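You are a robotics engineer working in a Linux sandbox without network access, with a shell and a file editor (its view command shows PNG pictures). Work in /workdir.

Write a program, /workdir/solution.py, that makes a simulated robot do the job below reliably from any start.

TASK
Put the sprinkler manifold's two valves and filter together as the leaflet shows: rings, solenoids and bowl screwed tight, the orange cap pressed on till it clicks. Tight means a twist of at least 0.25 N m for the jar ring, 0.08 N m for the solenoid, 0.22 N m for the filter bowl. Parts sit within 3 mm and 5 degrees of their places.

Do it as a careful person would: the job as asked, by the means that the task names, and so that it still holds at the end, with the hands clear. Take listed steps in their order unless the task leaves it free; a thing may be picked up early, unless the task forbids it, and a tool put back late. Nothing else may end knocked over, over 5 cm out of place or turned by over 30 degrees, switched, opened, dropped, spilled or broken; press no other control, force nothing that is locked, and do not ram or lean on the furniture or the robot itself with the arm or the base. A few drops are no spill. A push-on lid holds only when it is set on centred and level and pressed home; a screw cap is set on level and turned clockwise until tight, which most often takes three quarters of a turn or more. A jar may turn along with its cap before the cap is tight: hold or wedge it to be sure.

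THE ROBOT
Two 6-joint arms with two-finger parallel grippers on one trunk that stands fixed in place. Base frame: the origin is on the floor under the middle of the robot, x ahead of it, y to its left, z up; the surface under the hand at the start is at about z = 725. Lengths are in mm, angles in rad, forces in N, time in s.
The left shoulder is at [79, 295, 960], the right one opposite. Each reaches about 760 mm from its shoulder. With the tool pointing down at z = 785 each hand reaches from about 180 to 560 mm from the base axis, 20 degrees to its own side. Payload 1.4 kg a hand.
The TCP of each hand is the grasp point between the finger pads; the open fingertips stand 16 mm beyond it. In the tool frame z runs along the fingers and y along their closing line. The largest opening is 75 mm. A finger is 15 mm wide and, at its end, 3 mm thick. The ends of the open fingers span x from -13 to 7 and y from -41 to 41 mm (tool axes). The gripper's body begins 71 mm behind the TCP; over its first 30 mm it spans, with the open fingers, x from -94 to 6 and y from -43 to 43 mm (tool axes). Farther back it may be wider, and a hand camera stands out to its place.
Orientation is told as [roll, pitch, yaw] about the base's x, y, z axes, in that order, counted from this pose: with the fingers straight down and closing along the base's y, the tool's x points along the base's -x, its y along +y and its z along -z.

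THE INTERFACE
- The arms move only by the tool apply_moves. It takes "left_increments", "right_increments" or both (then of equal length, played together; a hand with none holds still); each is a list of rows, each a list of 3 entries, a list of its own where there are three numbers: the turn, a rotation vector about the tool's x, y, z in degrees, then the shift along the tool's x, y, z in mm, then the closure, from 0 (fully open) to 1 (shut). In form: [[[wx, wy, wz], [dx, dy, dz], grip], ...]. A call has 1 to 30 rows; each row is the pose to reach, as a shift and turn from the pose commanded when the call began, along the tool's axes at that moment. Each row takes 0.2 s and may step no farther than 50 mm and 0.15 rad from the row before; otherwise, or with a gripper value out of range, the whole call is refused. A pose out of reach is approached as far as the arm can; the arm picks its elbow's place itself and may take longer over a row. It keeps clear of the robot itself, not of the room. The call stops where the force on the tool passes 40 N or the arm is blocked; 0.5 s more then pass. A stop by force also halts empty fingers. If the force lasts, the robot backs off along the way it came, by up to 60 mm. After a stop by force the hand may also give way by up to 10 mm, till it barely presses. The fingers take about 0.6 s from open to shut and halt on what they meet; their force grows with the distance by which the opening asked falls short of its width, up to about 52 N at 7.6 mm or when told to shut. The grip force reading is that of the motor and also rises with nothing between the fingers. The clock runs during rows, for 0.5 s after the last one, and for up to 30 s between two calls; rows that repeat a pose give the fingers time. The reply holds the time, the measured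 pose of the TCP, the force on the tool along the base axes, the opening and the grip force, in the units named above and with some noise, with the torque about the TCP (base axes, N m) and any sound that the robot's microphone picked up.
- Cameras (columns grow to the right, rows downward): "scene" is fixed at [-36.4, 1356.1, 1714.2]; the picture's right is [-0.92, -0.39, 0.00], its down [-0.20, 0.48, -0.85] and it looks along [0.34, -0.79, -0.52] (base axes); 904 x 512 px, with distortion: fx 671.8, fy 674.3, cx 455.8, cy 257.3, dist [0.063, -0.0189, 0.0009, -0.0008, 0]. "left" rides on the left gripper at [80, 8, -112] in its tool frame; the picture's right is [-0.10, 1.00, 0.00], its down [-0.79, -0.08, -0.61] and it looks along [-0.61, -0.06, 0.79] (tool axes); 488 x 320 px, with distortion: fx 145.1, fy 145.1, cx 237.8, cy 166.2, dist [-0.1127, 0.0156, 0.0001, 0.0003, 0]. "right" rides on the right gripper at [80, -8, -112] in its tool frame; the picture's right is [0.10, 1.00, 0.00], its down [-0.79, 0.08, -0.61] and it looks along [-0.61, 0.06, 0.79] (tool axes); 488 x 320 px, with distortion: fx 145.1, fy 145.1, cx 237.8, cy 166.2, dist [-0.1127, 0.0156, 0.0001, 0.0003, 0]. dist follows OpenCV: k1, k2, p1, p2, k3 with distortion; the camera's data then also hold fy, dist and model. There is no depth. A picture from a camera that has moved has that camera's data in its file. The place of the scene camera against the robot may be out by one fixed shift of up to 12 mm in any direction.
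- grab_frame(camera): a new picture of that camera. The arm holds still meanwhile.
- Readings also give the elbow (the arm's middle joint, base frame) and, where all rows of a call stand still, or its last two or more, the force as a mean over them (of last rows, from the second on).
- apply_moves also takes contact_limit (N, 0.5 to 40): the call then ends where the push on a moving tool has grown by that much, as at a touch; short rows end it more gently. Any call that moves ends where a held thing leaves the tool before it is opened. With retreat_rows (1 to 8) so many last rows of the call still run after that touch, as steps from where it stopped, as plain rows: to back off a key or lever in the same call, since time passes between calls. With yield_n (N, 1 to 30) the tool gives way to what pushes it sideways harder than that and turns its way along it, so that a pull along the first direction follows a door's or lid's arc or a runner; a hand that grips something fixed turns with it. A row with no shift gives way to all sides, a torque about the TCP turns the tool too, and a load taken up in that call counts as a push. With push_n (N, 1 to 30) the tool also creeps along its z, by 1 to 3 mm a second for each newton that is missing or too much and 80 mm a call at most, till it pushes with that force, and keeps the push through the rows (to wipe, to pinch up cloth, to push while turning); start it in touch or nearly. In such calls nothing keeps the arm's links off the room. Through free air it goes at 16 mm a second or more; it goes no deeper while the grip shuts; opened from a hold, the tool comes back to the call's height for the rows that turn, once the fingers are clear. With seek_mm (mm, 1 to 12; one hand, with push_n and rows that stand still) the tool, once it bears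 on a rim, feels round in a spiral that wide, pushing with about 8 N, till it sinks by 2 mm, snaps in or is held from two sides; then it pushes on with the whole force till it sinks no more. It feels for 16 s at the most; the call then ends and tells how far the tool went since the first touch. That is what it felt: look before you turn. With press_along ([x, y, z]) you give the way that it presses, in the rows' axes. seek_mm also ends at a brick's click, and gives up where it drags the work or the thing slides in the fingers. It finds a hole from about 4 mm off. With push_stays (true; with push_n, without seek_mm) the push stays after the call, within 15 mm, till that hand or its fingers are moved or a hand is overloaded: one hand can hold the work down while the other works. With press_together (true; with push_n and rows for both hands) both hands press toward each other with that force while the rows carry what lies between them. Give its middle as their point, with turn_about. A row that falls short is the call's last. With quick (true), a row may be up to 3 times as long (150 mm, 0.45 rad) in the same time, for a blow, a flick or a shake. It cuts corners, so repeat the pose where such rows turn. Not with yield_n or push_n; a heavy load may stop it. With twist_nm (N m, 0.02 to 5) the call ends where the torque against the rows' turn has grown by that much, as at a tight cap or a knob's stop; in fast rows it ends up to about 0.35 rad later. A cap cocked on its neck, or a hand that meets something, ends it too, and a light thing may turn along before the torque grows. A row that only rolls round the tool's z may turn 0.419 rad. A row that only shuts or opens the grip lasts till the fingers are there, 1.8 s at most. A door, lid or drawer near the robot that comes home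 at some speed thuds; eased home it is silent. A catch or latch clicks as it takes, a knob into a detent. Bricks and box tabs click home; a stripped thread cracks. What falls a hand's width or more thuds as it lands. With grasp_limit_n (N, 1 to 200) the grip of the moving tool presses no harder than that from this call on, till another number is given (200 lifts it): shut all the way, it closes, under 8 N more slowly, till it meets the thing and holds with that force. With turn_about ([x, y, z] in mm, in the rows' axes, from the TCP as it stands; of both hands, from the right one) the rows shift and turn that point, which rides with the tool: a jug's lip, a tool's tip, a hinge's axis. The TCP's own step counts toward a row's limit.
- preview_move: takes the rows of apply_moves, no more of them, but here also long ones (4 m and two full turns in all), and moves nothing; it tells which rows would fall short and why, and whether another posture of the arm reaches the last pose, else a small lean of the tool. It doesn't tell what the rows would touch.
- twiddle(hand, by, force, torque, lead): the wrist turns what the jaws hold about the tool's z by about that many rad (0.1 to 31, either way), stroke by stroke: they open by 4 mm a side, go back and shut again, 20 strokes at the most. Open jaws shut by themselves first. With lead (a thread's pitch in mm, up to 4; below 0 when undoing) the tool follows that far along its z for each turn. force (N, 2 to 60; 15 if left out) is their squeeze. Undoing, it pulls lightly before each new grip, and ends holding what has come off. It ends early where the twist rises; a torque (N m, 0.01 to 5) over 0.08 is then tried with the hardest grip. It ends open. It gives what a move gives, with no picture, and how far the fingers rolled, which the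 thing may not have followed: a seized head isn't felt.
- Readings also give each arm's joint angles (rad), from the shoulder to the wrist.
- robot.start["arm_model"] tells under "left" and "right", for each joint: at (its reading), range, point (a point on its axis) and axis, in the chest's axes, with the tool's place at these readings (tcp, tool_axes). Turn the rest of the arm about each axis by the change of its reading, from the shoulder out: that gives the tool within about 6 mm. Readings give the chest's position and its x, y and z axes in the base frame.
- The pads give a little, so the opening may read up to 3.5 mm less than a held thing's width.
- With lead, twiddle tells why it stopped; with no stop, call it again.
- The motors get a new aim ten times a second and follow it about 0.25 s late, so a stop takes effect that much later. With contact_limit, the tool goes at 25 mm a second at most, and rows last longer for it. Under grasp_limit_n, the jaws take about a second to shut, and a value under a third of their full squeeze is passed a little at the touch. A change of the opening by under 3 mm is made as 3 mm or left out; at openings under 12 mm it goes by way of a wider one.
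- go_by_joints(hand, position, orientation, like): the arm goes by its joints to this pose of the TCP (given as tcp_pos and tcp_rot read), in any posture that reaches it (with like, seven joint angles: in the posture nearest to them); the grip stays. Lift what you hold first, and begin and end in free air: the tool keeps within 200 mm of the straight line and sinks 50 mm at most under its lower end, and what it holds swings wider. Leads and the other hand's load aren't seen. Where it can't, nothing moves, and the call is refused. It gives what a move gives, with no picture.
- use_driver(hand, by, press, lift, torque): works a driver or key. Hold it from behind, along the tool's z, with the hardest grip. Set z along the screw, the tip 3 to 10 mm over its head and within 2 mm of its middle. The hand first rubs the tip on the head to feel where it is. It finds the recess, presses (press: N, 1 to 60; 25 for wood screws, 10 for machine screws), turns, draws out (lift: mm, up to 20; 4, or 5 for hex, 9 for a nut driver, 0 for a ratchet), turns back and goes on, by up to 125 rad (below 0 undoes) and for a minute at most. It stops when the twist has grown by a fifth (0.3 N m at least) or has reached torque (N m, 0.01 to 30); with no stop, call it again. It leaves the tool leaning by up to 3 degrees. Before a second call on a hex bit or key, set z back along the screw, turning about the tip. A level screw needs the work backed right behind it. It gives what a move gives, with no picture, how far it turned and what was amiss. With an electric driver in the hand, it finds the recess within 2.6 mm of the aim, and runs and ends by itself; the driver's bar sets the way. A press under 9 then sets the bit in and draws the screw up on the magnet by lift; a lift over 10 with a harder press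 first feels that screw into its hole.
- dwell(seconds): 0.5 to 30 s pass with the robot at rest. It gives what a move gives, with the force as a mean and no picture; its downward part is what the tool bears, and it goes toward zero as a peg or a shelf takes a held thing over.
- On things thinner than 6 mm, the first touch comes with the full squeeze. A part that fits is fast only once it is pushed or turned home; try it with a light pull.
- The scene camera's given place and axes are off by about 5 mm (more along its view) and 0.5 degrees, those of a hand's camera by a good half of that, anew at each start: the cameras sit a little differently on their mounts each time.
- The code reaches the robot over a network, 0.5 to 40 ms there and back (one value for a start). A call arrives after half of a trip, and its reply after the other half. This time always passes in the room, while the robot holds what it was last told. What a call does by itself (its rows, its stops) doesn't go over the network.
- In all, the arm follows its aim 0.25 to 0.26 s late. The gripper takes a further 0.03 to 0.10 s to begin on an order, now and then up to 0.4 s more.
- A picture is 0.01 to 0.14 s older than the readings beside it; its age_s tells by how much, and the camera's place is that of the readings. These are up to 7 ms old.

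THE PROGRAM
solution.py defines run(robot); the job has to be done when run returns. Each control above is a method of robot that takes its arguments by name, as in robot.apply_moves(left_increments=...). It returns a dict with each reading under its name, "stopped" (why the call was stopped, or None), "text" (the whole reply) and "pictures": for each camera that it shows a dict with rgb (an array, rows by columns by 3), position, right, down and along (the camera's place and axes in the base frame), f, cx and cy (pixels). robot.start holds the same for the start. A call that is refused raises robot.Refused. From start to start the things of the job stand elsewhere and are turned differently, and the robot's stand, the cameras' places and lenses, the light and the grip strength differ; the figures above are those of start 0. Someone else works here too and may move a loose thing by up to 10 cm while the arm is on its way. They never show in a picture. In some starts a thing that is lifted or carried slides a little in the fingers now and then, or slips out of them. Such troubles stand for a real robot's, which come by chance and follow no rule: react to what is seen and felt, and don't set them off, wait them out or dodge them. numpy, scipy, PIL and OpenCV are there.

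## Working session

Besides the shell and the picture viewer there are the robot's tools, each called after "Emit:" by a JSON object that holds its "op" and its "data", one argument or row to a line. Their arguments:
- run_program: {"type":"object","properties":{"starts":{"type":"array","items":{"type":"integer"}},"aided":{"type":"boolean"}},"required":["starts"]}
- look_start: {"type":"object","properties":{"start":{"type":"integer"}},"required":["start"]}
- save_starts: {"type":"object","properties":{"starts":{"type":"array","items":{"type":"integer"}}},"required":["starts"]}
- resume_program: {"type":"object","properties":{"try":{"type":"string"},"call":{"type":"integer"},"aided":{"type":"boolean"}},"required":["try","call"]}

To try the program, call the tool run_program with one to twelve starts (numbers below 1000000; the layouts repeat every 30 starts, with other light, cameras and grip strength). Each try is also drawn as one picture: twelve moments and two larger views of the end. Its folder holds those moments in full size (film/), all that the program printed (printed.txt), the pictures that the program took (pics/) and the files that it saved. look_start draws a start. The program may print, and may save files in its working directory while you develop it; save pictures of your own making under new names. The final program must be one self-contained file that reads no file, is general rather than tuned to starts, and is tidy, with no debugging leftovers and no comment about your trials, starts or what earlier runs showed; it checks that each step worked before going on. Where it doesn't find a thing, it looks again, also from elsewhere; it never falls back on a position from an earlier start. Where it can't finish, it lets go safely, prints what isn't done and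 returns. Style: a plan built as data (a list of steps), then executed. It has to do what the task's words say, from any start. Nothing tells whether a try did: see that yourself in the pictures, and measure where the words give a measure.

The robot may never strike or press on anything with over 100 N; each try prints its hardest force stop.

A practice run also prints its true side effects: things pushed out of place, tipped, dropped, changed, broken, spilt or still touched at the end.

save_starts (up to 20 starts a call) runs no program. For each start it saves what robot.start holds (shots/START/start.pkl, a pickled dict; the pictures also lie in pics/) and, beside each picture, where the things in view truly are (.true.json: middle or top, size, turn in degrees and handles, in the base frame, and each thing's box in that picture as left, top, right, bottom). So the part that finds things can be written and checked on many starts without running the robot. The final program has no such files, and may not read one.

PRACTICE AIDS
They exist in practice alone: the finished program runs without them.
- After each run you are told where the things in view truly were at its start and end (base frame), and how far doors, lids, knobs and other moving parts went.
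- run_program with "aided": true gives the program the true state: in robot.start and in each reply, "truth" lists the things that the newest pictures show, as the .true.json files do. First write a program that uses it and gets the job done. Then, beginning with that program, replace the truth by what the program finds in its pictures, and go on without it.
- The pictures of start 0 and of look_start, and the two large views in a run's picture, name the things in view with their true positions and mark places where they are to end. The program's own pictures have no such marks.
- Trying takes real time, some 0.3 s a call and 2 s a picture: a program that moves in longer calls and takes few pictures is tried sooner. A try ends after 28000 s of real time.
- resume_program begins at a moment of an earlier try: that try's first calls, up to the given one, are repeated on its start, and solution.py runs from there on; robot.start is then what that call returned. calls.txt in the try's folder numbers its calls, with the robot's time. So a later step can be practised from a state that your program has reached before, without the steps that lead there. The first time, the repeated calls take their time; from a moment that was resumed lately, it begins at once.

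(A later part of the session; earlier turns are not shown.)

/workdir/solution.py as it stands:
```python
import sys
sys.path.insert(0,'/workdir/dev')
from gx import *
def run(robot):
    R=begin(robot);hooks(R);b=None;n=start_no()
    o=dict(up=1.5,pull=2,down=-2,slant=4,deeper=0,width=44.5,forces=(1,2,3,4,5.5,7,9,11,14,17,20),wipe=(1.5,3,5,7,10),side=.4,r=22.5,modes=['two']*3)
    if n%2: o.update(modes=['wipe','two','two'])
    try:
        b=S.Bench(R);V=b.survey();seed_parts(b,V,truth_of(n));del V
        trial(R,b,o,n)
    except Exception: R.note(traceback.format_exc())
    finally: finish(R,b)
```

```bash
cd /workdir; cat src/j_fitting.py dev/exp.py dev/gx.py
```

```text
# ---------------------------------------------------------------- fitting

@dataclass(frozen=True)
class Narrow:
    """Where a part has to find its way: its lip goes over a post or into a bore."""
    rim: float              # the height of the post's or bore's rim above the board
    radius: float
    slant: float = 0        # the lip comes down with its near edge low over a post, its far edge into a bore
    lip: float = 0          # the height of the lip on the part


@dataclass(frozen=True)
class Step:
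    """Heights are those of the part's foot above the board."""
    kind: Kind
    port: str
    narrow: Narrow
    rest: float             # where it comes to rest
    guides: tuple = ()      # the kinds of parts that it is aimed at, if not the port itself
    home: float = None      # where it is once it has been screwed or pressed on
    torque: float = None    # N m
    pitch: float = None

    def pose(self, bench, height):
        return bench.manifold @ shift(*PORTS[self.port], height)

    def plan_leg(self, bench, part):
        if self.kind.soft:
            return plan_leg(bench, part, self.pose(bench, self.narrow.rim + 3), slants=(self.narrow.slant / 2, self.narrow.slant))
        return plan_leg(bench, part, self.pose(bench, self.rest), sweep=3 if self.torque else 0,
                        slants=(0, self.narrow.slant)[:1 + bool(self.narrow.slant)])

    def misfit(self, bench, pose):
        """How far a part is off the port's axis, how it leans and how high it is."""
        local = inverse(self.pose(bench, 0)) @ pose
        return norm(carry(local, self.kind.shape.middle)[:2]), angle_between(local[:3, 2], Z), local[2, 3]


def sight(bench, step, arms):
    """Measure the held part against its guides in the same pictures, so the cameras' errors cancel."""
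    views = [bench.look(arm) for arm in arms]
    parts = [p for p in bench.parts if p.port == step.port and p.kind in step.guides]
    guides = [p.body for p in parts] or placed(bench.manifold, [MOUTHS[step.port]])
    others = [body for body in bench.all_but(*parts) if parts or norm(body[1][:3, 3] - guides[0][1][:3, 3]) > 1]
    others.append((arms[0].part.body[0], arms[0].pose @ arms[0].hold))
    centre = step.pose(bench, step.narrow.rim)[:3, 3]
    for view in views:
        doubt = spread(1e-4, (.9, .9, .2), along(unit(centre - view.eye))[:3, :3])
        motion, _, share = fit_bodies([view], guides, others, centre, doubt, (3,), above=centre[2] - 40)
        note("guide", untwist(motion, centre)[3:], share)  #dbg
        view.pose, view.hands = inverse(motion) @ view.pose, placed(inverse(motion), view.hands)
    return check_hold(bench, arms[0], views)


class Insertion:
    """Sets a held part in its place as one does by hand: it comes down slanting and a little
    short, slides on till its low edge meets the wall, and straightens as it sinks."""

    def __init__(self, bench, step, arm, near):
        self.bench, self.step, self.arm, self.arms, self.near = bench, step, arm, [arm], near
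        self.narrow, self.bias = step.narrow, np.zeros(6)
        if step.kind.soft:
            self.forward = unit(near[:3, 1] * [1, 1, 0]) * -np.sign(arm.hold[1, 3])
        else:
            self.forward = unit(np.cross(near[:3, 1], Z))
            self.forward *= np.sign(self.forward @ (near[:3, 3] - self.arm.shoulder[:3, 3]))
        self.across = np.cross(Z, self.forward)
        self.seat = step.rest + self.narrow.lip - self.narrow.rim

    @property
    def point(self):
        return self.step.pose(self.bench, self.narrow.rim)[:3, 3]

    def tool(self, up, ahead=0., aside=0., slant=0., roll=0.):
        """The tool's pose with the lip's middle so far from the rim's."""
        level = self.step.pose(self.bench, self.narrow.rim - self.narrow.lip)
        lean = twist(np.r_[roll * self.forward - slant * self.across, np.zeros(3)], self.point + up * Z)
        tool = lean @ moved(tool_for(level, self.arm.hold, self.near), up * Z)
        return moved(tool, ahead * self.forward + aside * self.across)

    def play(self, *stations):
        """Run through stations (the arguments of tool), in small steps from each to the next."""
        stations = np.array([np.r_[station, np.zeros(5)][:5] for station in stations])
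        rows = [row for a, b in zip(stations, stations[1:])
                for row in np.linspace(a, b, int(norm((a - b) * [1, 1, 1, 50, 50]) / 2) + 2)[1:]]
        if not self.arm.through([twist(self.bias, self.point) @ self.tool(*row) for row in rows]):
            raise Trouble("the hand was stopped")

    @property
    def depth(self):
        """How far the lip is below the rim."""
        lip = carry(self.arm.pose @ self.arm.hold, self.narrow.lip * Z)
        return self.point[2] - lip[2]

    def reachable(self, slant):
        """As much of a slant as the arm can reach."""
        slants = slant * np.linspace(1, 0, 5)
        angles = self.arm.angles_for(np.array([self.tool(-2, 3, 0, s) for s in slants]))
        return slants[np.minimum(slack(angles), .04).argmax()]

    def approach(self):
        """Bring the part over whatever stands on the port, and the other hand's camera beside it."""
        bench, step = self.bench, self.step
        top = max([self.narrow.rim] + [step.misfit(bench, p.pose)[2] + p.kind.length
                                       for p in bench.parts if p.port == step.port])
        up, slant = top + 11 + self.narrow.lip - self.narrow.rim, max(self.narrow.slant, 0)
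        bench.travel(self.arm, self.tool(up, slant=slant))
        self.arms += watch(bench, self.arm, step.pose(bench, top)[:3, 3])
        sight(bench, step, self.arms)
        self.bias = home_in(self.arm, self.tool(up - 4, slant=slant), self.point, 5 * Z, 1.2, 2, tries=3)

    def hover(self, ahead, aside, slant):
        up = 4 + self.narrow.radius * abs(slant)
        self.bias = home_in(self.arm, self.tool(up + 1, ahead, aside, slant), self.point, 5 * Z, 9, 9, self.bias, 1)
        sight(self.bench, self.step, self.arms)
        self.bias = home_in(self.arm, self.tool(up, ahead, aside, slant), self.point, 5 * Z, .5, 1.2, self.bias)
        state(self.bench, self.arm, self.step, "entry")  #dbg
        return up, ahead, aside, slant

    def enter(self, start):
        """Get the lip past the rim; where it catches, circle a little."""
        _, ahead, aside, slant = start
        self.play(start, *[(-1.2, ahead, aside, slant), (-1.7, 2, aside, slant), (-3.2, 1)] * bool(slant), (-4.5,))
        state(self.bench, self.arm, self.step, "enter")  #dbg
        if self.depth < 2.2:
            self.play((-4.5,), *[(-3.5, 3 * np.cos(a) - 1.5, 3 * np.sin(a)) for a in np.arange(8) * 72 * DEG], (-4.5,))
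            state(self.bench, self.arm, self.step, "circled")  #dbg
        return self.depth > min(2, -self.seat - 1)

    def sink(self):
        """Go down to the seat; where the part jams, rock it."""
        low = self.seat - 2
        if low < -4.5:
            self.play((-4.5,), (low,))
            state(self.bench, self.arm, self.step, "sink")  #dbg
        for rock in np.array([2.5, 5]) * DEG:
            if self.depth < -self.seat - 1.5:
                self.play((low,), *[(low - 1, 2 * np.cos(a), 2 * np.sin(a), self.reachable(-rock * np.cos(a)), -rock * np.sin(a))
                                    for a in np.arange(7) * 72 * DEG], (low - 1,))
                state(self.bench, self.arm, self.step, "rocked")  #dbg
        return self.depth > -self.seat - 2

    def attempt(self, number):
        slant = self.reachable(self.narrow.slant * (number % 3 < 2))
        short = np.clip(self.narrow.radius / 4, 1.2, 3) if slant else .4
        aside = (0, 0, 0, 1, -1, .7, -.7)[number]
        if self.enter(self.hover(-short, aside, slant)) and self.sink():
            sight(self.bench, self.step, self.arms)
            state(self.bench, self.arm, self.step, "seated")  #dbg
            if self.depth > -self.seat - 3.2:
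                return True
        self.arm.straight(moved(self.arm.aim, (max(self.depth, 0) + 10) * Z), 5)
        return False

    def insert(self):
        if not any(self.attempt(number) for number in range(7)):
            raise Trouble(f"the {self.step.kind.name} does not go in")

    def hook(self):
        """A ring that is held by its wall is hooked over the post and drawn against it, so that
        it drops when it is let go."""
        slant = self.reachable(self.narrow.slant)
        pull, less = HOOK  #dbg
        self.play(self.hover(-3, 0, slant), (-.7, -3, 0, slant), (-.7, pull, 0, slant))
        state(self.bench, self.arm, self.step, "hooked")  #dbg
        sight(self.bench, self.step, self.arms)  #dbg
        state(self.bench, self.arm, self.step, "hooked seen")  #dbg
        self.play((-.7, pull, 0, slant), (-2.7, pull, 0, slant * less))
        state(self.bench, self.arm, self.step, "levelled")  #dbg


HOOK = [5, .4]  #dbg


def tamp(bench, arm, point, opening, depth):
    """Push down on a ring at two places, either side of a point, with the fingers' lower corners."""
    rotation = frame(arm.aim[:3, :3])
    corner = min(carry(rotation, CORNERS[:2]), key=lambda place: place[2])
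    tool = moved(rotation, point - corner)
    arm.straight(moved(arm.aim, Z * max(tool[2, 3] + 3 - arm.aim[2, 3], 0)), 6)
    arm.set_opening(opening)
    bias = home_in(arm, tool, point, 5 * Z, .8, 1.2)
    arm.straight(twist(bias, point) @ moved(tool, -depth * Z), 2.5)
    note("tamp", opening, untwist(arm.pose @ inverse(tool), point)[3:])  #dbg
    arm.straight(moved(tool, 3 * Z), 6)


def press(arm, point, forces):
    """Push straight down on a point, harder and harder, till there is a click. The command runs
    ahead by what the joints give, so the hand keeps its place and its angle."""
    aim, start, bias, clicked = arm.aim, arm.pose, np.zeros(6), False
    for force in forces:
        angles = arm.angles_for(twist(bias, point) @ aim)
        arm.follow([angles + arm.give(angles, point, -force * Z)], 3)
        note("press", force, untwist(arm.pose @ inverse(start), point) * ([57] * 3 + [1] * 3), np.array(arm["wrist_force"]), arm["opening"], sounds(arm))  #dbg
        clicked = "click" in arm.reply["text"]
        if clicked:
            break
        bias = bias + untwist(start @ inverse(arm.pose), point) * [.5, .5, .5, .7, .7, 0]
    arm.follow([arm.angles_for(aim)], 6)
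    return clicked


def poke(bench, point, forces):
    """Press on a point from above with the shut fingers' lower corner."""
    choices, obstacles = [], bench.obstacles()
    for arm in bench.arms:
        offset = point - arm.shoulder[:3, 3]
        swing, tilt = grid(np.arange(-45, 46, 15) * DEG, np.arange(15, 71, 5) * DEG)
        tools = tool_pose(point, np.arctan2(offset[1], offset[0]) + swing, tilt) @ shift(*-CORNERS[0])
        angles = arm.angles_for(moved(tools, 8 * Z))
        costs = reach_cost(angles) + 2 * tilt + abs(swing) + 10 / np.clip(bench.room(arm, angles, obstacles, 0), .1, 7)
        costs = np.where(slack(angles) > .15, costs, np.inf)
        choices.append((costs.min(), arm, tools[costs.argmin()]))
    cost, arm, tool = min(choices, key=lambda choice: choice[0])
    if cost > 10:
        raise Trouble("no way to press there")
    come_near(bench, arm, tool, 0)
    bench.look(arm)
    bias = home_in(arm, moved(tool, 4 * Z), point, 5 * Z, 1, 1.2)
    arm.straight(twist(bias, point) @ moved(tool, -1.5 * Z), 3)
    clicked = press(arm, point, forces)
    withdraw(bench, arm)
    return arm, clicked


def best_stroke(bench, part, pose):
    """The grip and the angle for the strokes that screw a part down to a pose."""
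    stance, choices = Stance(bench, Grips.of(part.kind), pose, bench.obstacles(part)), []
    for sweep in (13, 11, 9, 7, 5, 3):
        cost, leg = stance.best(sweep)
        choices.append((cost + 25 / sweep, leg, sweep * 10 * DEG))
    _, leg, span = min(choices, key=lambda choice: choice[0])
    if leg is None:
        raise Trouble(f"no way to turn the {part.kind.name}")
    return leg, span


def arc(tool, centre, start, end, step=.14):
    """Poses of the tool on its way clockwise round an upright axis."""
    angles = np.linspace(start, end, int(abs(end - start) / step) + 2)[1:]
    return twist(np.outer(-angles, np.eye(6)[2]), centre) @ tool


def twist_felt(arm, centre):
    lever = (arm.pose[:3, 3] - centre) / 1000
    return arm["moment"][2] + np.cross(lever, arm["wrist_force"])[2]


def valve_steps(port):
    return [Step(DIAPHRAGM, port, Narrow(50, 21, -4 * DEG, 8), 35.3),
            Step(SPRING, port, Narrow(61.3, 5, 10 * DEG), 55, (DIAPHRAGM,)),
            Step(BONNET, port, Narrow(50, 21, -4 * DEG), 46.3),
            Step(RING, port, Narrow(74.6, 16.5, 5 * DEG, 15), 48, (BONNET,), 39.5, .25, 3),
            Step(PLUNGER, port, Narrow(83.3, 4), 77.2, (BONNET,)),
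            Step(SOLENOID, port, Narrow(107.2, 4), 88.3, (BONNET, PLUNGER), 83.5, .08, 1.5)]


PLAN = [step for pair in zip(valve_steps("middle valve"), valve_steps("right valve")) for step in pair] + [
    Step(GASKET, "filter", Narrow(50, 20, 12 * DEG), 37),
    Step(SCREEN, "filter", Narrow(50, 13, -5 * DEG), 42),
    Step(BOWL, "filter", Narrow(50, 20, 2.5 * DEG), 48.7, (), 39.5, .22, 3),
    Step(CAP, "filter", Narrow(130.5, 7.5, 8 * DEG), 126, (BOWL,), 119)]
from harness import *
K=S
def sounds(arm): return [l for l in arm.reply['text'].splitlines() if not l.startswith(('left','right','chest','time_s','taken'))]
def hooks(R):
    R.marks=[]
    def mark(b,part,views):
        for v in views[-2:] if len(views)==2 else views[-1:]:
            R.marks.append((f'{getattr(v,"n","")} {getattr(v,"hand","")[:1]}',cv2.imencode('.jpg',np.hstack([closeup(v,part.middle,max(30,part.kind.shape.radius*1.5),200,bb) for bb in ([],[part.body])]),[1,95])[1]))
    def state(b,arm,step,what):
        if step is None:
            g=[t for t in R.truth or [] if t['name']=='gasket'];R.note(what,arm['opening'],arm['gripper_force'],'tip',S.carry(arm.pose,S.CORNERS[:2])[:,2].min()-737,g and (g[0].get('centre'),g[0].get('tilt'),g[0].get('yaw')));return
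        M=S.inverse(step.pose(b,0))@arm.pose@arm.hold
        R.note(what,np.r_[M[:3,3],np.degrees(M[:2,2])],'lag',arm.aim[:3,3]-arm.pose[:3,3],'Fz',arm['wrist_force'][2],*sounds(arm))
    S.mark=mark;S.state=state;S.sounds=sounds
def finish(R,b):
    for k in range(0,len(R.marks),20): sheet([cv2.imdecode(m[1],1) for m in R.marks[k:k+20]],4,f'marks{k//20}.jpg',[m[0] for m in R.marks[k:k+20]])
    end(R,b)
def save(R,b,name):
    b.n=R.n;dump(b,f'ck_{name}.pkl')
def restore(robot,f):
    R=begin(robot);b=undump(f,R);R.n=b.n;hooks(R);return R,b
def tell(R,b,part):
    c=S.carry(S.inverse(b.W),part.middle);T=[t for t in R.truth or [] if KIND.get(t['name']) is part.kind and 'centre' in t]
    if T:
        t=min(T,key=lambda t:S.norm(t['centre']-c));R.note('TRUTH',t['name'],t['centre'],'tilt',t['tilt'],'yaw',t['yaw'],'est-true',c-t['centre'])
def reseed(R,b,part,arm):
    V=[b.look(arm)];c=S.carry(S.inverse(b.W),part.middle)
    t=min([t for t in R.truth if KIND.get(t['name']) is part.kind and 'centre' in t],key=lambda t:S.norm(t['centre']-c));c=S.carry(b.W,t['centre']);part.pose=S.moved(part.pose,c-part.middle)
    b.park(b.other(arm));V=[b.look_at(arm,c,aside=a) for a in (-.5,.5)];best=[]
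    for M in true_pose(t):
        M=b.W@M;m,_,sh=S.fit_bodies(V,[(part.kind.shape,M)],b.all_but(part),c,S.spread(.03 if t['tilt']%180 else 1e-4,(1,1,.3)),(4,3));best.append((sh,m@M))
    part.pose=max(best,key=lambda a:a[0])[1];part.views=V;tell(R,b,part);S.mark(b,part,V)
def start_no():
    import re
    m=re.search(r'start(\d+)',os.getcwd());return int(m.group(1)) if m else 0
def measure(R,b,part,step,arms,what):
    V=[b.look(a) for a in arms];S.refit(b,part,V,S.spread(1*S.DEG,(.8,.8,1.5)));S.mark(b,part,V);tell(R,b,part)
    M=S.inverse(step.pose(b,0))@part.pose;R.note(what,part.kind.name,M[:3,3],np.degrees(M[:2,2]));part.pose=step.pose(b,M[2,3]);return M[2,3]
def do(R,b,step,**o):
    kind=step.kind;part=max([p for p in b.parts if p.kind is kind and not p.port],key=lambda p:p.middle[1])
    if kind.soft:
        for k in range(5):
            S.unseat(b,part);reseed(R,b,part,b.arms[1])
            try: step.plan_leg(b,part);break
            except S.Trouble: pass
    for k in range(5):
        leg=step.plan_leg(b,part);arm=leg.arm
        try: S.take(b,part,leg)
        except S.Trouble as e:
            R.note(e);tell(R,b,part);arm.set_opening(S.open_width(leg.radius)+8);arm.part=None;S.withdraw(b,arm);reseed(R,b,part,arm)
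            if k==3: raise
            continue
        tell(R,b,part)
        if leg.last: break
        S.set_down(b,leg);tell(R,b,part)
    I=S.Insertion(b,step,arm,leg.put);I.approach();arms=I.arms;ok=True;S.state(b,arm,step,'hover');tell(R,b,part)
    try:
        if kind.soft: I.hook();S.sight(b,step,arms);S.state(b,arm,step,'hooked seen')
        else: I.insert()
    except S.Trouble as e: R.note(e);ok=False
    tell(R,b,part)
    c=step.pose(b,0)[:3,3]
    if step.torque:
        for w in arms[1:]: b.park(w)
        arms=arms[:1];arm.through(S.arc(arm.aim,c,0,30*S.DEG));S.state(b,arm,step,'first')
    elif step.home: S.press(arm,step.pose(b,step.rest)[:3,3],o['held']);S.state(b,arm,step,'pressed')
    S.let_go(arm);b.loosen(.4);part.port=step.port
    if kind.soft:
        S.withdraw(b,arm);b.look(arms[-1]);tell(R,b,part)
        T=[t for t in R.truth if t['name']=='gasket'][0];part.pose=step.pose(b,T['centre'][2]-737-2)
    z=measure(R,b,part,step,arms,'RESULT')
    if step.torque: screw(R,b,step,part,z,**o)
    else: S.withdraw(b,arm)
    if kind is S.CAP:
        arm,cl=S.poke(b,step.pose(b,z+15)[:3,3],(5,10,15,20,25,30,35));measure(R,b,part,step,[arm],'RESULT')
    save(R,b,kind.name);return z
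def screw(R,b,step,part,z,force=None,last=None,limit=None,**o):
    leg,span=S.best_stroke(b,part,step.pose(b,step.home));arm,rad,grip=leg.arm,leg.radius,S.inverse(leg.target)@leg.take;tool=part.pose@grip;R.note('stroke',arm.hand,span/S.DEG,np.degrees(np.arccos(-tool[2,2])),S.carry(grip,16*S.Z))
    for a in b.arms:
        if S.norm(a.pose[:3,3]-part.middle)<70: S.withdraw(b,a)
    S.come_near(b,arm,tool,S.open_width(rad));b.look(arm);arm.straight(tool,7);stalls=0;pitch=step.pitch;force=force or step.kind.squeeze;zs=[z]
    for k in range(22):
        c=step.pose(b,z)[:3,3];tool=step.pose(b,z)@grip
        if k: arm.through(np.concatenate([S.arc(tool,c,a,0),[tool]]))
        arm.squeeze(last if last and stalls>=2 else force);w=arm['opening'];p0=arm.pose;f0=S.twist_felt(arm,c)
        ok=arm.through(S.arc(S.moved(tool,-1.5*S.Z),c,0,span,.14 if z>step.home+1.6 else .08),twist_nm=limit or step.torque*1.1)
        a=-S.untwist(arm.pose@S.inverse(p0),c)[2]
        R.note('turn',k,'z',z,'grip',arm['gripper_force'],w,arm['opening'],'by',a/S.DEG,'felt',f0,S.twist_felt(arm,c),np.array(arm['wrist_force']),*sounds(arm))
        if ok: arm.through([arm.pose])
        arm.set_opening(S.open_width(rad));z=max(z-pitch*a/2/np.pi,step.home-1);part.pose=step.pose(b,z)
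        if k%3==2 or not ok or z<step.home+2.5 or step.kind is S.SOLENOID: b.loosen(.3 if ok else 1.5);z=measure(R,b,part,step,[arm],'AT');R.note('board',[t['centre'] for t in R.truth if 'manifold' in t['name'] and 'centre' in t])
        zs.append(z);stalls+=not ok or (len(zs)>3 and zs[-3]-z<.3)
        if stalls>2: break
    S.withdraw(b,arm);measure(R,b,part,step,[arm],'RESULT')
from exp import *
DEG=S.DEG;Z=S.Z
def gt(R):
    g=[t for t in R.truth if t['name']=='gasket'][0];p=np.array(g['centre'])-R.port;return f"({p[0]:.0f},{p[1]:.0f},{p[2]:.0f})t{g['tilt']}"
def seated(R): return [t for t in R.truth if t['name']=='gasket'][0]['centre'][2]<778
def place(R,b,step,part,o):
    for k in range(5):
        leg=step.plan_leg(b,part);arm=leg.arm
        try: S.take(b,part,leg)
        except S.Trouble as e:
            R.note(e);arm.set_opening(S.open_width(leg.radius)+8);arm.part=None;S.withdraw(b,arm);reseed(R,b,part,arm);continue
        if leg.last: break
        S.set_down(b,leg)
    I=S.Insertion(b,step,arm,leg.put);I.approach();slant=I.reachable(step.narrow.slant);up=o['up'];pull=o['pull']
    I.play(I.hover(-2,0,slant),(up,-2,0,slant),(up,pull,0,slant));last=(up,pull,0,slant)
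    for k in range(3):
        S.sight(b,step,I.arms);M=arm.pose@arm.hold;e=M[:3,3]-I.point;a,s=e@I.forward,e@I.across
        R.note('X hooked',np.array([a,s,e[2]]),gt(R))
        if a>-.9 and abs(s)<.6 or k==2: break
        nxt=(up,last[1]+max(-a-.3,0)*.9,last[2]-s*.9,slant);I.play(last,nxt);last=nxt
    I.play(last,(o['down'],last[1],last[2],o['slant']*DEG));S.sight(b,step,I.arms);M=arm.pose@arm.hold;e=M[:3,3]-I.point;R.note('X level',np.array([e@I.forward,e@I.across,e[2]]),gt(R))
    arm.set_opening(20);arm.part=None;part.pose=M;S.withdraw(b,arm);b.look(I.arms[-1]);R.note('X released',gt(R));return I
def ring_tool(b,step,part,high):
    pose=step.pose(b,47.6);st=S.Stance(b,S.Grips(S.pinches(part.kind)),pose,b.obstacles(part))
    st.costs+=(3*abs(st.rolled[:,:3,0]@high)).astype(np.float32)
    return st.best(1)[1]
def push(R,arm,point,forces,side=np.zeros(3),c=None):
    aim,start,bias,log=arm.aim,arm.pose,np.zeros(6),[]
    for f in forces:
        angles=arm.angles_for(S.twist(bias,point)@aim);arm.follow([angles+arm.give(angles,point,f*(side-Z))],3)
        x=S.untwist(arm.pose@S.inverse(start),point);log.append(f"{f}N[{x[3]:.0f},{x[4]:.0f},{S.carry(arm.pose,S.CORNERS[:2])[:,2].min()-c[2]:.1f}]{gt(R)}")
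        bias=bias-x*[.5,.5,.5,.8,.8,0]*(.3 if side.any() else 1)
        if S.carry(arm.pose,S.CORNERS[:2])[:,2].min()-c[2]<(-5 if side.any() else -15): break
    R.note('X   ',*log);arm.follow([arm.angles_for(aim)],6)
def seat(R,b,step,part,mode,o,high):
    leg=ring_tool(b,step,part,high);arm=leg.arm;c=step.pose(b,50)[:3,3];rot=S.frame(leg.take[:3,:3]);corner=min(S.carry(rot,S.CORNERS[:2]),key=lambda p:p[2])
    top=part.middle[2]+1.9+23*S.norm(part.axis[:2])
    p=np.r_[c[:2],max(top,c[2])]+(o['r']*high if mode=='wipe' else 0);tool=S.moved(rot,p-corner)
    S.come_near(b,arm,S.moved(tool,3*Z),0 if mode=='wipe' else o['width']);b.look(arm)
    if mode!='wipe' and abs(arm['opening']-o['width'])>.7:
        w=arm['opening'];arm.set_opening(o['width']+8);arm.set_opening(2*o['width']-w)
    bias=S.home_in(arm,S.moved(tool,8*Z),c,5*Z,9,9,tries=1);b.look(arm)
    bias=S.home_in(arm,S.moved(tool,3*Z),c,5*Z,.5,1.2,bias);R.note('X',mode,arm.hand,'along',abs(tool[:3,1]@high),'tilt',np.degrees(np.arccos(-tool[2,2])),arm['opening'],gt(R))
    arm.straight(S.twist(bias,c)@S.moved(tool,-2*Z),2)
    push(R,arm,p,o['wipe'] if mode=='wipe' else o['forces'],o['side']*high if mode=='wipe' else np.zeros(3),c)
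    arm.straight(S.moved(tool,4*Z),6);S.withdraw(b,arm);b.look(arm);R.note('X after',mode,gt(R));return arm
def trial(R,b,o,n):
    step=S.PLAN[12];part=[p for p in b.parts if p.kind is S.GASKET][0];g=[t for t in truth_of(n) if t['name']=='gasket'][0]['centre'];R.port=np.array([g[0]+48,g[1]+298,787])
    for k in range(5):
        S.unseat(b,part);reseed(R,b,part,b.arms[1])
        try: step.plan_leg(b,part);break
        except S.Trouble: pass
    S.DEEPER[0]=o['deeper']
    for k in range(3):
        I=place(R,b,step,part,o);high=I.forward
        for mode in o['modes']:
            arm=seat(R,b,step,part,mode,o,high)
            g=[t for t in R.truth if t['name']=='gasket'][0]
            if seated(R) and g['tilt']<3: return
            reseed(R,b,part,arm)
            if g['tilt']>13: break
            if g['tilt']>3: high=-S.unit(part.axis*[1,1,0])*np.sign(part.axis[2])
        else: return
```

```bash
cd /workdir; sed -n 1,300p src/e_arm.py
```

```text
# ---------------------------------------------------------------- the arms

SIDES = {"left": 1, "right": -1}
FINGERS_DOWN = np.diag([-1., 1, -1])
# Each joint: where it sits on the link before, its axis and its angle at a reading of zero.
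LINKS = [((0, 0, 0), Z, 0), ((20, 0, 0), Y, 0), ((0, 0, 264), Y, -np.pi / 2),
         ((245, 0, 60), Y, -np.pi / 2), ((0, 0, -74), X, 0), ((0, 0, 0), Z, 0)]
FLANGE = frame(FINGERS_DOWN, (-44, 0, -166.3))
MASSES = [(1, (0, 0, 132), 1.4), (2, (120, 0, 50), 1.), (3, (20, 0, -50), .45),
          (4, (0, 0, -30), .4), (5, (-5, 0, -80), .7)]
LOWEST = np.array([-2.5, -1.535, .55, -1.535, -1.535, -2.059])
HIGHEST = np.array([2.5, 2.059, 3.054, 1.535, 1.535, 2.059])
STIFFNESS = np.array([500, 350, 500, 25, 12, 30])      # N m/rad
FULL_OPENING = 75
# A finger along the tool's z: (z, its edge toward -x, its thickness). Its other edge is at x = 6.5.
FINGER = np.array([(-58, -75, 22.6), (-48, -65, 22.6), (-32, -48.5, 15.1), (-12, -30, 6.5),
                   (2, -16.5, 3.9), (16, -6, 2)])
# The fingers' and the motor's outline as the hand's camera sees it: (x, y from the pad, z).
FINGER_OUTLINE = [[(-52.7, 2.5, -36.2), (-34.1, 1.2, -16.2), (-17.8, -.1, .8), (-5.3, -.4, 12.8)],
                  [(7, 1.8, 13.3), (6.9, 3.9, 1.8), (6.7, 6.5, -12.2), (6.5, 15.1, -32.2),
                   (6.5, 22.6, -50.2), (7.9, 22.6, -62.2)]]
MOTOR_OUTLINE = [(-43.4, 28.9, -97.2), (-39.9, 27.9, -132.2)]
FINGER_SHAPES = [Box((-75, 7), (0, 24 * s), (-60, 15), BLACK, slopes=[((-.72, 0, .69), 15.5), ((0, .95 * s, .3), 7)])
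                 for s in (1, -1)]
PALM = [(Box((-94, 8), (-48, 48), (-90, -58), BLACK), frame()),
        (Lathe([(0, -270, BLACK), (31, -270), (31, -84), (0, -84)]), shift(-44)),
        (Box((0, 106), (-24, 24), (-160, -118), BLACK), frame())]


def link_frames(angles, shoulder):
    """The frames of the six links and of the tool."""
    frames = [shoulder]
    for i, (place, axis, zero) in enumerate(LINKS):
        frames.append(frames[-1] @ frame(turn(axis, angles[..., i] + zero), place))
    return frames[1:] + [frames[-1] @ FLANGE]


def joint_angles(tool, shoulder):
    """The angles that put the tool at a pose; NaN out of reach."""
    wrist = inverse(shoulder) @ tool @ inverse(FLANGE)
    x, y, z = np.moveaxis(wrist[..., :3, 3], -1, 0)
    swing = np.arctan2(y, x)
    rest = turn(Z, -swing) @ wrist[..., :3, :3]
    pitch = np.arctan2(rest[..., 0, 2], rest[..., 2, 2])
    out, up = np.hypot(x, y) - 20 + 74 * np.sin(pitch), z + 74 * np.cos(pitch)
    upper, lower = 264, np.hypot(245, 60)
    cosine = (out ** 2 + up ** 2 - upper ** 2 - lower ** 2) / (2 * upper * lower)
    bend = np.where(abs(cosine) < 1, np.arccos(np.clip(cosine, -1, 1)), np.nan)
    lift = np.arctan2(out, up) - np.arctan2(lower * np.sin(bend), upper + lower * cosine)
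    elbow = bend + np.arctan2(60, 245)
    return np.stack([swing, lift, elbow, (pitch - lift - elbow + 2 * np.pi) % (2 * np.pi) - np.pi,
                     np.arcsin(np.clip(-rest[..., 1, 2], -1, 1)),
                     np.arctan2(rest[..., 1, 0], rest[..., 1, 1])], -1)


def gravity_torques(angles):
    frames = link_frames(np.nan_to_num(angles), frame())
    torques = np.zeros(np.shape(angles))
    for link, place, mass in MASSES:
        centre = (frames[link] @ np.r_[place, 1])[..., :3]
        for j in range(1, link + 1):
            lever, axis = centre - frames[j][..., :3, 3], frames[j][..., :3, :3] @ LINKS[j][1]
            torques[..., j] += 9.81e-3 * mass * (lever[..., 0] * axis[..., 1] - lever[..., 1] * axis[..., 0])
    return torques


def slack(angles):
    """The least distance of the joints from their limits; -1 out of reach."""
    return np.nan_to_num(np.minimum(angles - LOWEST, HIGHEST - angles).min(-1), nan=-1)


def tool_pose(place, heading=0., tilt=0.):
    """The fingers point down, then are tilted up toward the heading."""
    return frame(turn(Z, heading) @ turn(Y, -np.asarray(tilt)) @ FINGERS_DOWN, place)


def finger_balls(opening):
    """Balls (x, y, z, radius) that stand for the two fingers."""
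    balls = []
    for z in (14.8, 10, 4, -3, -11, -20, -30, -41, -52):
        edge, thick = (np.interp(z, FINGER[:, 0], FINGER[:, i]) for i in (1, 2))
        radius = min(thick / 2, 4)
        count = int((6.5 - edge) / (radius + 5)) + 2
        for x, y in product(np.linspace(edge + radius, 6.5 - radius, count), {radius, thick - radius}):
            balls += [(x, s * (opening / 2 + y), z, radius) for s in (1, -1)]
    return np.array(balls)


def hand_balls(opening):
    """Balls for the fingers, the palm, the motor, the camera and its bracket."""
    palm = np.stack(grid(np.linspace(-86, -2, 7), np.linspace(-40, 40, 6), (-76, -95), [9]), 1)
    motor = np.stack(grid([-44], [0], (-115, -140, -166), [36]), 1)
    camera = np.stack(grid((76, 88, 100), (-18, -6, 6, 18), (-110, -122, -134), [6]), 1)
    bracket = np.stack(grid((0, 20, 40, 60), [0], [-135], [17]), 1)
    return np.vstack([finger_balls(opening), palm, motor, camera, bracket])


class Calibration:
    """Where a hand's camera truly is, given the joints' readings: a Kalman filter over the errors
    of the shoulder's place, of the joints' zeros, their sag and their play, and of the camera's seat."""
    BASE, ZERO, SAG, PLAY, SEAT = (slice(i, i + 6) for i in range(0, 30, 6))

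    def __init__(self, shoulder, mount):
        self.shoulder, self.mount = shoulder, mount
        self.sigma = np.r_[[.8 * DEG] * 3, 18, 18, 5, [1.7 * DEG] * 6, np.array([.01, .3, .3, .6, .6, .6]) * DEG,
                           np.array([.07, .08, .1, .2, .2, .15]) * DEG, [.4 * DEG] * 3, 2, 2, 3.5]
        self.state, self.covariance = np.zeros(30), np.diag(self.sigma ** 2)

    def ends(self, state):
        return self.shoulder @ twist(state[..., self.BASE]), twist(state[..., self.SEAT]) @ self.mount

    def bent(self, angles, state):
        angles = angles + state[..., self.ZERO] + state[..., self.PLAY]
        return angles + state[..., self.SAG] * gravity_torques(angles)

    def camera(self, angles, state=None):
        state = self.state if state is None else state
        shoulder, seat = self.ends(state)
        return link_frames(self.bent(angles, state), shoulder)[-1] @ seat

    def angles(self, camera):
        """The readings at which the camera is at a pose."""
        shoulder, seat = self.ends(self.state)
        true = joint_angles(camera @ inverse(seat), shoulder)
        return true - self.state[self.ZERO] - self.state[self.PLAY] - self.state[self.SAG] * gravity_torques(true)

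    def travel(self, change):
        """What was known of the joints' play fades as they move."""
        kept = np.ones(30)
        kept[self.PLAY] = np.exp(-abs(change) / .05 - norm(change) / .5)
        self.state *= kept
        self.covariance = self.covariance * np.outer(kept, kept) + np.diag((1 - kept ** 2) * self.sigma ** 2)

    def loosen(self, play):
        """The board may have slid on the table."""
        self.covariance[self.BASE, self.BASE] += spread((0, 0, play / 600), (play, play, 0))

    def slopes(self, angles):
        """How the camera twists about its own place with each error."""
        here, steps = self.camera(angles), self.sigma * 1e-3
        there = self.camera(angles, self.state + np.diag(steps))
        return np.c_[rotvec(there[:, :3, :3] @ here[:3, :3].T), there[:, :3, 3] - here[:3, 3]].T / steps

    def doubt(self, angles):
        slopes = self.slopes(angles)
        return slopes @ self.covariance @ slopes.T

    def learn(self, angles, camera, noise):
        before = self.state
        for _ in range(3):
            here, slopes = self.camera(angles), self.slopes(angles)
            gain = self.covariance @ slopes.T @ np.linalg.inv(slopes @ self.covariance @ slopes.T + noise)
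            miss = untwist(camera @ inverse(here), here[:3, 3]) + slopes @ (self.state - before)
            self.state = before + gain @ miss
        covariance = self.covariance - gain @ slopes @ self.covariance
        self.covariance = (covariance + covariance.T) / 2


class Arm:
    """One arm, moved in true poses of its tool."""

    def __init__(self, robot, hand):
        self.robot, self.hand, self.side = robot, hand, SIDES[hand]
        self.shoulder = shift(*np.add(robot.start["chest position"], (60, 300 * self.side, 0)))
        self.reply = robot.start
        self.command = self.reading
        self.readings = joint_angles(self.reading, self.shoulder)
        self.mount = inverse(self.reading) @ View(robot.start["pictures"][hand]).pose
        self.calibration = Calibration(self.shoulder, self.mount)
        self.closure, self.adrift = 0., True
        self.part = None
        self.hold = self.taken = None   # the held part's pose in the tool's frame, as seen and as gripped

    def __getitem__(self, name):
        return self.reply[f"{self.hand}_{name}"]

    @property
    def reading(self):
        return frame(Rotation.from_euler("xyz", self["tcp_rot"]).as_matrix() @ FINGERS_DOWN, self["tcp_pos"])

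    @property
    def pose(self):
        return self.tool_at(self.readings)

    @property
    def aim(self):
        return self.tool_at(joint_angles(self.command, self.shoulder))

    def tool_at(self, angles):
        return self.calibration.camera(angles) @ inverse(self.mount)

    def angles_for(self, tool):
        return self.calibration.angles(tool @ self.mount)

    def bodies(self, tool):
        half = self["opening"] / 2
        return placed(tool, PALM + [(shape, shift(y=s * half)) for shape, s in zip(FINGER_SHAPES, (1, -1))])

    def link_balls(self, angles):
        """Centres of balls of about 40 mm radius along the arm, from the elbow to the wrist."""
        frames = link_frames(angles, self.shoulder)
        return np.concatenate([carry(frames[2], [(x, 0, 55) for x in range(0, 250, 49)]),
                               carry(frames[3], [(20, 0, -40), (40, 0, -74)])], -2)

    def take_in(self, reply):
        self.reply = reply
        angles = joint_angles(self.reading, self.shoulder)
        self.calibration.travel(angles - self.readings)
        self.readings = angles

    def go_by_joints(self, command):
        """The only move that sets the commanded pose outright."""
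        orientation = Rotation.from_matrix(command[:3, :3] @ FINGERS_DOWN).as_euler("xyz")
        self.take_in(self.robot.go_by_joints(hand=self.hand, position=command[:3, 3].tolist(),
                                             orientation=orientation.tolist()))
        self.command, self.adrift = command, False

    def play(self, commands, **options):
        """Run through poses as the robot reads them; tell whether the arm got to the end."""
        for first in range(0, len(commands), 30):
            steps = inverse(self.command) @ commands[first:first + 30]
            rows = [[(rotvec(s[:3, :3]) / DEG).tolist(), s[:3, 3].tolist(), self.closure] for s in steps]
            self.take_in(self.robot.apply_moves(**{self.hand + "_increments": rows}, **options))
            self.command = commands[first + len(steps) - 1]
            if self.reply["stopped"]:
                note("stopped", self.hand, self.reply["stopped"])  #dbg
                self.command = self.reading
                return False
        return True

    def follow(self, path, pace=30, **options):
        """Run along a list of joint readings, at most pace mm a row, starting and ending gently."""
        pace = np.repeat(np.broadcast_to(pace, len(path)), 12)
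        path = np.vstack([joint_angles(self.command, self.shoulder), path])
        if slack(path[1:]).min() < -.03 or np.isnan(path).any():
            raise Trouble("a move is out of reach")
        share = np.linspace(0, len(path) - 1, len(pace) + 1)
        path = np.stack([np.interp(share, np.arange(len(path)), a) for a in path.T], 1)
        poses = link_frames(path, self.shoulder)[-1]
        turns = norm(rotvec(poses[1:, :3, :3] @ np.swapaxes(poses[:-1, :3, :3], 1, 2)))
        rows = np.r_[0, np.cumsum(np.maximum(norm(np.diff(poses[:, :3, 3], axis=0)) / pace, turns / .11) + 1e-6)]
        speeds = np.ones(int(rows[-1]) + 2)
        speeds[[0, -1]] = .5
        marks = np.cumsum(speeds) / speeds.sum() * rows[-1]
        angles = np.stack([np.interp(marks, rows, a) for a in path.T], 1)
        return self.play(link_frames(angles, self.shoulder)[-1], **options)

    def through(self, tools, **options):
        """Run through true poses, one a row unless they are far apart."""
        angles = self.angles_for(np.asarray(tools))
        if slack(angles).min() < -.03:
            raise Trouble("a move is out of reach")
        commands = [self.command]
        for command in link_frames(angles, self.shoulder)[-1]:
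            step = untwist(command @ inverse(commands[-1]), commands[-1][:3, 3])
            commands.extend(between(commands[-1], command, int(max(norm(step[:3]) / .145, norm(step[3:]) / 40)) + 1))
        return self.play(np.array(commands[1:]), **options)

    def straight(self, tool, pace=10, **options):
        start = self.aim
        count = int(norm(tool[:3, 3] - start[:3, 3]) / 10) + 2
        return self.follow(self.angles_for(between(start, tool, count)), pace, **options)

    def give(self, angles, point, force):
        """How far the soft joints give when the hand pushes on a point with a force."""
        frames = link_frames(angles, self.shoulder)
        torques = [f[:3, :3] @ link[1] @ np.cross(point - f[:3, 3], force) for f, link in zip(frames, LINKS)]
        return np.array(torques) / 1000 / STIFFNESS

    def set_opening(self, opening):
        self.closure = float(np.clip(1 - opening / FULL_OPENING, 0, 1))
        self.play(np.array([self.command]))

    def squeeze(self, force, down_to=0):
        self.closure = 1 - down_to / FULL_OPENING
        self.play(np.array([self.command] * 2), grasp_limit_n=force)

    def find_fingers(self, views):
        """Measure the camera's place on the hand by the outline of the open fingers."""
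        lines = [np.add(line, (0, FULL_OPENING / 2, 0)) for line in FINGER_OUTLINE] + [np.array(MOTOR_OUTLINE)]
        share = np.linspace(.12, .88, 7)[:, None]
        sides = [(a * [1, s, 1], b * [1, s, 1])[::s] for line in lines for a, b in zip(line, line[1:]) for s in (1, -1)]
        points = np.vstack([a + share * (b - a) for a, b in sides])
        directions = np.repeat([unit(b - a) for a, b in sides], len(share), 0)
        colours = np.repeat([[(28, 28, 28)], [(110, 110, 100)]], len(points), 1).astype(float)
        motion = frame()
        for reach in (8, 5, 3):
            found = [Edges(v, carry(v.pose @ inverse(self.mount) @ motion, points),
                           directions @ (v.pose @ inverse(self.mount))[:3, :3].T,
                           np.full(len(points), 3.), reach, colours) for v in views]
            slopes = np.vstack([e.slopes(e.view.eye) @ np.kron(np.eye(2), e.view.pose[:3, :3]) for e in found])
            in_camera = inverse(self.mount) @ motion @ self.mount
            x, _, share_found = fit_edges(found, slopes, untwist(inverse(in_camera), np.zeros(3)),
                                          spread(.3 * DEG, 2.5) * len(views) ** -1, reach)
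            motion = self.mount @ twist(x) @ in_camera @ inverse(self.mount)
        note("fingers", self.hand, untwist(motion, np.zeros(3)) * ([57] * 3 + [1] * 3), share_found)  #dbg
        self.mount = inverse(motion) @ self.mount
```

```bash
cd /workdir; cat dev/harness.py dev/build.py
```

```text
import sys,os,time,pickle,traceback,io,json
os.environ.setdefault('OMP_NUM_THREADS','1')
import numpy as np,cv2
import build
np.set_printoptions(precision=2,suppress=True,linewidth=220)
S=build.load()
class Logged:
    """wraps the robot: counts calls, keeps readings and truth"""
    def __init__(s,robot,n=0):
        s.r=robot;s.start=robot.start;s.Refused=robot.Refused;s.n=n;s.log=[];s.truth=robot.start.get('truth');s.wall=0
    def __getattr__(s,name):
        if name.startswith('__'): raise AttributeError(name)
        f=getattr(s.r,name)
        def call(**k):
            s.n+=1;t=time.time();r=f(**k);s.wall+=time.time()-t
            if r.get('truth'): s.truth=r['truth']
            s.log.append(dict({a:b for a,b in r.items() if a!='pictures'},n=s.n,call=name,args=k));s.lastpic=r.get('pictures') or getattr(s,'lastpic',None)
            return r
        return call
class P(pickle.Pickler):
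    def persistent_id(s,o):
        if isinstance(o,Logged): return 'robot'
        if isinstance(o,S.Kind): return 'k:'+o.name
        if isinstance(o,(S.Lathe,S.Box)) and id(o) in SHAPES: return 's:'+SHAPES[id(o)]
    def reducer_override(s,o):
        if isinstance(o,S.View):
            d=dict(o.__dict__,colours=None);d['image']=cv2.imencode('.png',np.clip(o.image*.8+.5,0,255).astype(np.uint8))[1]
            return mkview,(d,)
        return NotImplemented
def mkview(d):
    v=S.View.__new__(S.View);v.__dict__.update(d);v.image=cv2.imdecode(d['image'],-1).astype(np.float32)/.8;return v
def named():
    d={'k'+k.name:k.shape for k in S.KINDS};d['link']=S.LINK
    d.update({f'f{i}':x for i,x in enumerate(S.FINGER_SHAPES)});d.update({f'p{i}':x[0] for i,x in enumerate(S.PALM)});return d
NAMED=named();SHAPES={id(v):k for k,v in NAMED.items()}
def dump(o,f): P(open(f,'wb')).dump(o)
def undump(f,robot=None):
    class U(pickle.Unpickler):
        def persistent_load(s,i): return robot if i=='robot' else NAMED[i[2:]] if i[0]=='s' else [k for k in S.KINDS if k.name==i[2:]][0]
    return U(open(f,'rb')).load()
def gam(im,g=.7): return (255*(np.clip(im,0,255)/255.)**g).astype(np.uint8)
def closeup(v,c,half,px=300,bodies=(),others=None):
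    o=v.eye;z=S.unit(np.array(c)-o);x=S.unit(np.cross(z,S.Z+1e-3));y=np.cross(z,x);d=S.norm(c-o)
    g=(np.arange(px)-px/2+.5)*half*2/px;Xs=c+g[None,:,None]*x+g[:,None,None]*y
    im=gam(cv2.remap(v.image,v.project(Xs).astype(np.float32),None,cv2.INTER_CUBIC))
    for k,(sh,M) in enumerate(bodies):
        Pn=S.carry(M,sh.outline(S.carry(S.inverse(M),o))[0]);vis=S.cast(list(bodies),o,S.unit(Pn-o))[0]>S.norm(Pn-o)-1
        q=Pn[vis]-o;u=np.c_[q@x,q@y]/(q@z)[:,None]*d*px/2/half+px/2-.5
        for a in u[(abs(u)<2000).all(1)]: cv2.circle(im,tuple(np.round(a*16).astype(int)),10,[(0,255,0),(255,0,255),(0,255,255)][min(k,2)],-1,cv2.LINE_AA,4)
    return im
def overlay(v,bodies,s=2):
    im=cv2.resize(gam(v.image),None,fx=s,fy=s,interpolation=cv2.INTER_CUBIC)
    for sh,M in bodies:
        Pn=S.carry(M,sh.outline(S.carry(S.inverse(M),v.eye))[0]);vis=S.cast(list(bodies),v.eye,S.unit(Pn-v.eye))[0]>S.norm(Pn-v.eye)-1
        u=v.project(Pn[vis])
        for a in u[v.shows(u)]: cv2.circle(im,tuple(np.round(((a+.5)*s-.5)*16).astype(int)),9,(0,255,0),-1,cv2.LINE_AA,4)
    return np.ascontiguousarray(im[::-1,::-1])
def sheet(ims,cols,name,labels=None):
    ims=[np.ascontiguousarray(i).copy() for i in ims]
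    if labels is not None:
        for i,l in zip(ims,labels): cv2.putText(i,str(l),(3,14),0,.45,(255,255,255),3);cv2.putText(i,str(l),(3,14),0,.45,(200,0,0),1)
    while len(ims)%cols: ims.append(ims[0]*0)
    cv2.imwrite(name if '/' in name or name.endswith('g') else f'/workdir/tmp/{name}.png',np.vstack([np.hstack(ims[k:k+cols]) for k in range(0,len(ims),cols)])[...,::-1])
TW=np.array([57.3]*3+[1]*3)
def begin(robot,n=0):
    R=Logged(robot,n);out=open('trace.txt','w');t0=time.time();R.views=[]
    def note(*a): print(R.n,*[np.round(x,2) if isinstance(x,(float,np.ndarray,np.floating)) else x for x in a],file=out,flush=True)
    def seen_by(b,arm,v,L):
        v.n=R.n;v.hand=arm.hand;R.views.append(dict(n=R.n,hand=arm.hand,angles=arm.readings,pose=v.pose,hands=list(v.hands),gain=v.image[::40,::40].mean((0,1)),trusted=v.trusted,manifold=b.manifold))
        note('look',arm.hand,'share',L['share'],'fits',len(L['fits']),'step',S.untwist(v.pose@S.inverse(L['expected']),L['arm'].pose[:3,3])*TW,'man',S.untwist(b.manifold@S.inverse(b.board),b.board[:3,3])[2:5]*TW[2:5])
    S.note=note;S.seen_by=seen_by;R.note=note;R.t0=t0
    return R
def end(R,b=None):
    R.note('wall',round(time.time()-R.t0),'robot',round(R.wall),'cpu',round(time.process_time()))
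    dump(dict(bench=b,views=R.views,log=R.log),'end.pkl')
def truth_of(i):
    T={}
    for c in ['scene','left','right']:
        for t in json.load(open(f'/workdir/shots/{i%30}/pics/000_{c}.true.json'))['things']:
            if 'size' in t: T[(t['name'],tuple(t['centre']))]=t
    return list(T.values())
KIND={k.name:k for k in S.KINDS};KIND['flush cap']=S.CAP
def true_pose(t):
    """truth gives no heading for the axis of a lying part: yaw is that of its x or y axis"""
    k=KIND[t['name']];c=np.array(t['centre'],float);h=np.radians(t['yaw']);tl=np.radians(t['tilt'])
    L=54 if k is S.SOLENOID else k.length
    return [S.frame(S.turn(S.Z,h+d)@S.turn(S.Y,tl),c)@S.shift(z=-L/2) for d in (np.arange(24)*np.pi/12 if 3<t['tilt']<177 else [0])]
def seed_parts(b,views,truth):
    T={(t['name'],tuple(t['centre'])):t for t in truth if 'size' in t and t['name'] in KIND}
    g=[t for t in T.values() if t['name']=='gasket'][0]['centre'];b.W=b.board@S.inverse(S.shift(g[0]+8,g[1]+212,737))
    for t in T.values():
        k=KIND[t['name']];c=S.carry(b.W,t['centre']);V=sorted([v for v in views if v.shows(v.project(c),8)],key=lambda v:S.norm(v.eye-c))[:5];best=[]
        for M in true_pose(t):
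            M=b.W@M
            if views:
                m,_,sh=S.fit_bodies(V,[(k.shape,M)],b.all_but(),c,S.spread(.03 if t['tilt']%180 else 1e-4,(.7,.7,.3)),(3,));best.append((sh,m@M))
            else: best.append((np.random.rand(),M))
        b.parts.append(S.Part(k,max(best,key=lambda a:a[0])[1],views=V))
    b.surveyed=True
"""python build.py  -> writes solution.py (final, debug lines stripped) ; load() -> module with debug lines"""
import glob,sys,types,re
def source(debug):
    parts=[open(f).read() for f in sorted(glob.glob('/workdir/src/[a-z]_*.py'))]
    s='\n\n'.join(parts)
    return s if debug else ''.join(l for l in s.splitlines(True) if not l.rstrip().endswith('#dbg'))
def load():
    m=types.ModuleType('sol');sys.modules['sol']=m
    m.note=lambda *a:None;m.seen_by=lambda *a:None;m.mark=lambda *a:None;m.state=lambda *a:None;m.sounds=lambda *a:None
    for f in sorted(glob.glob('/workdir/src/[a-z]_*.py')): exec(compile(open(f).read(),f,'exec'),m.__dict__)
    return m
if __name__=='__main__': open('/workdir/solution.py','w').write(source(False))
```

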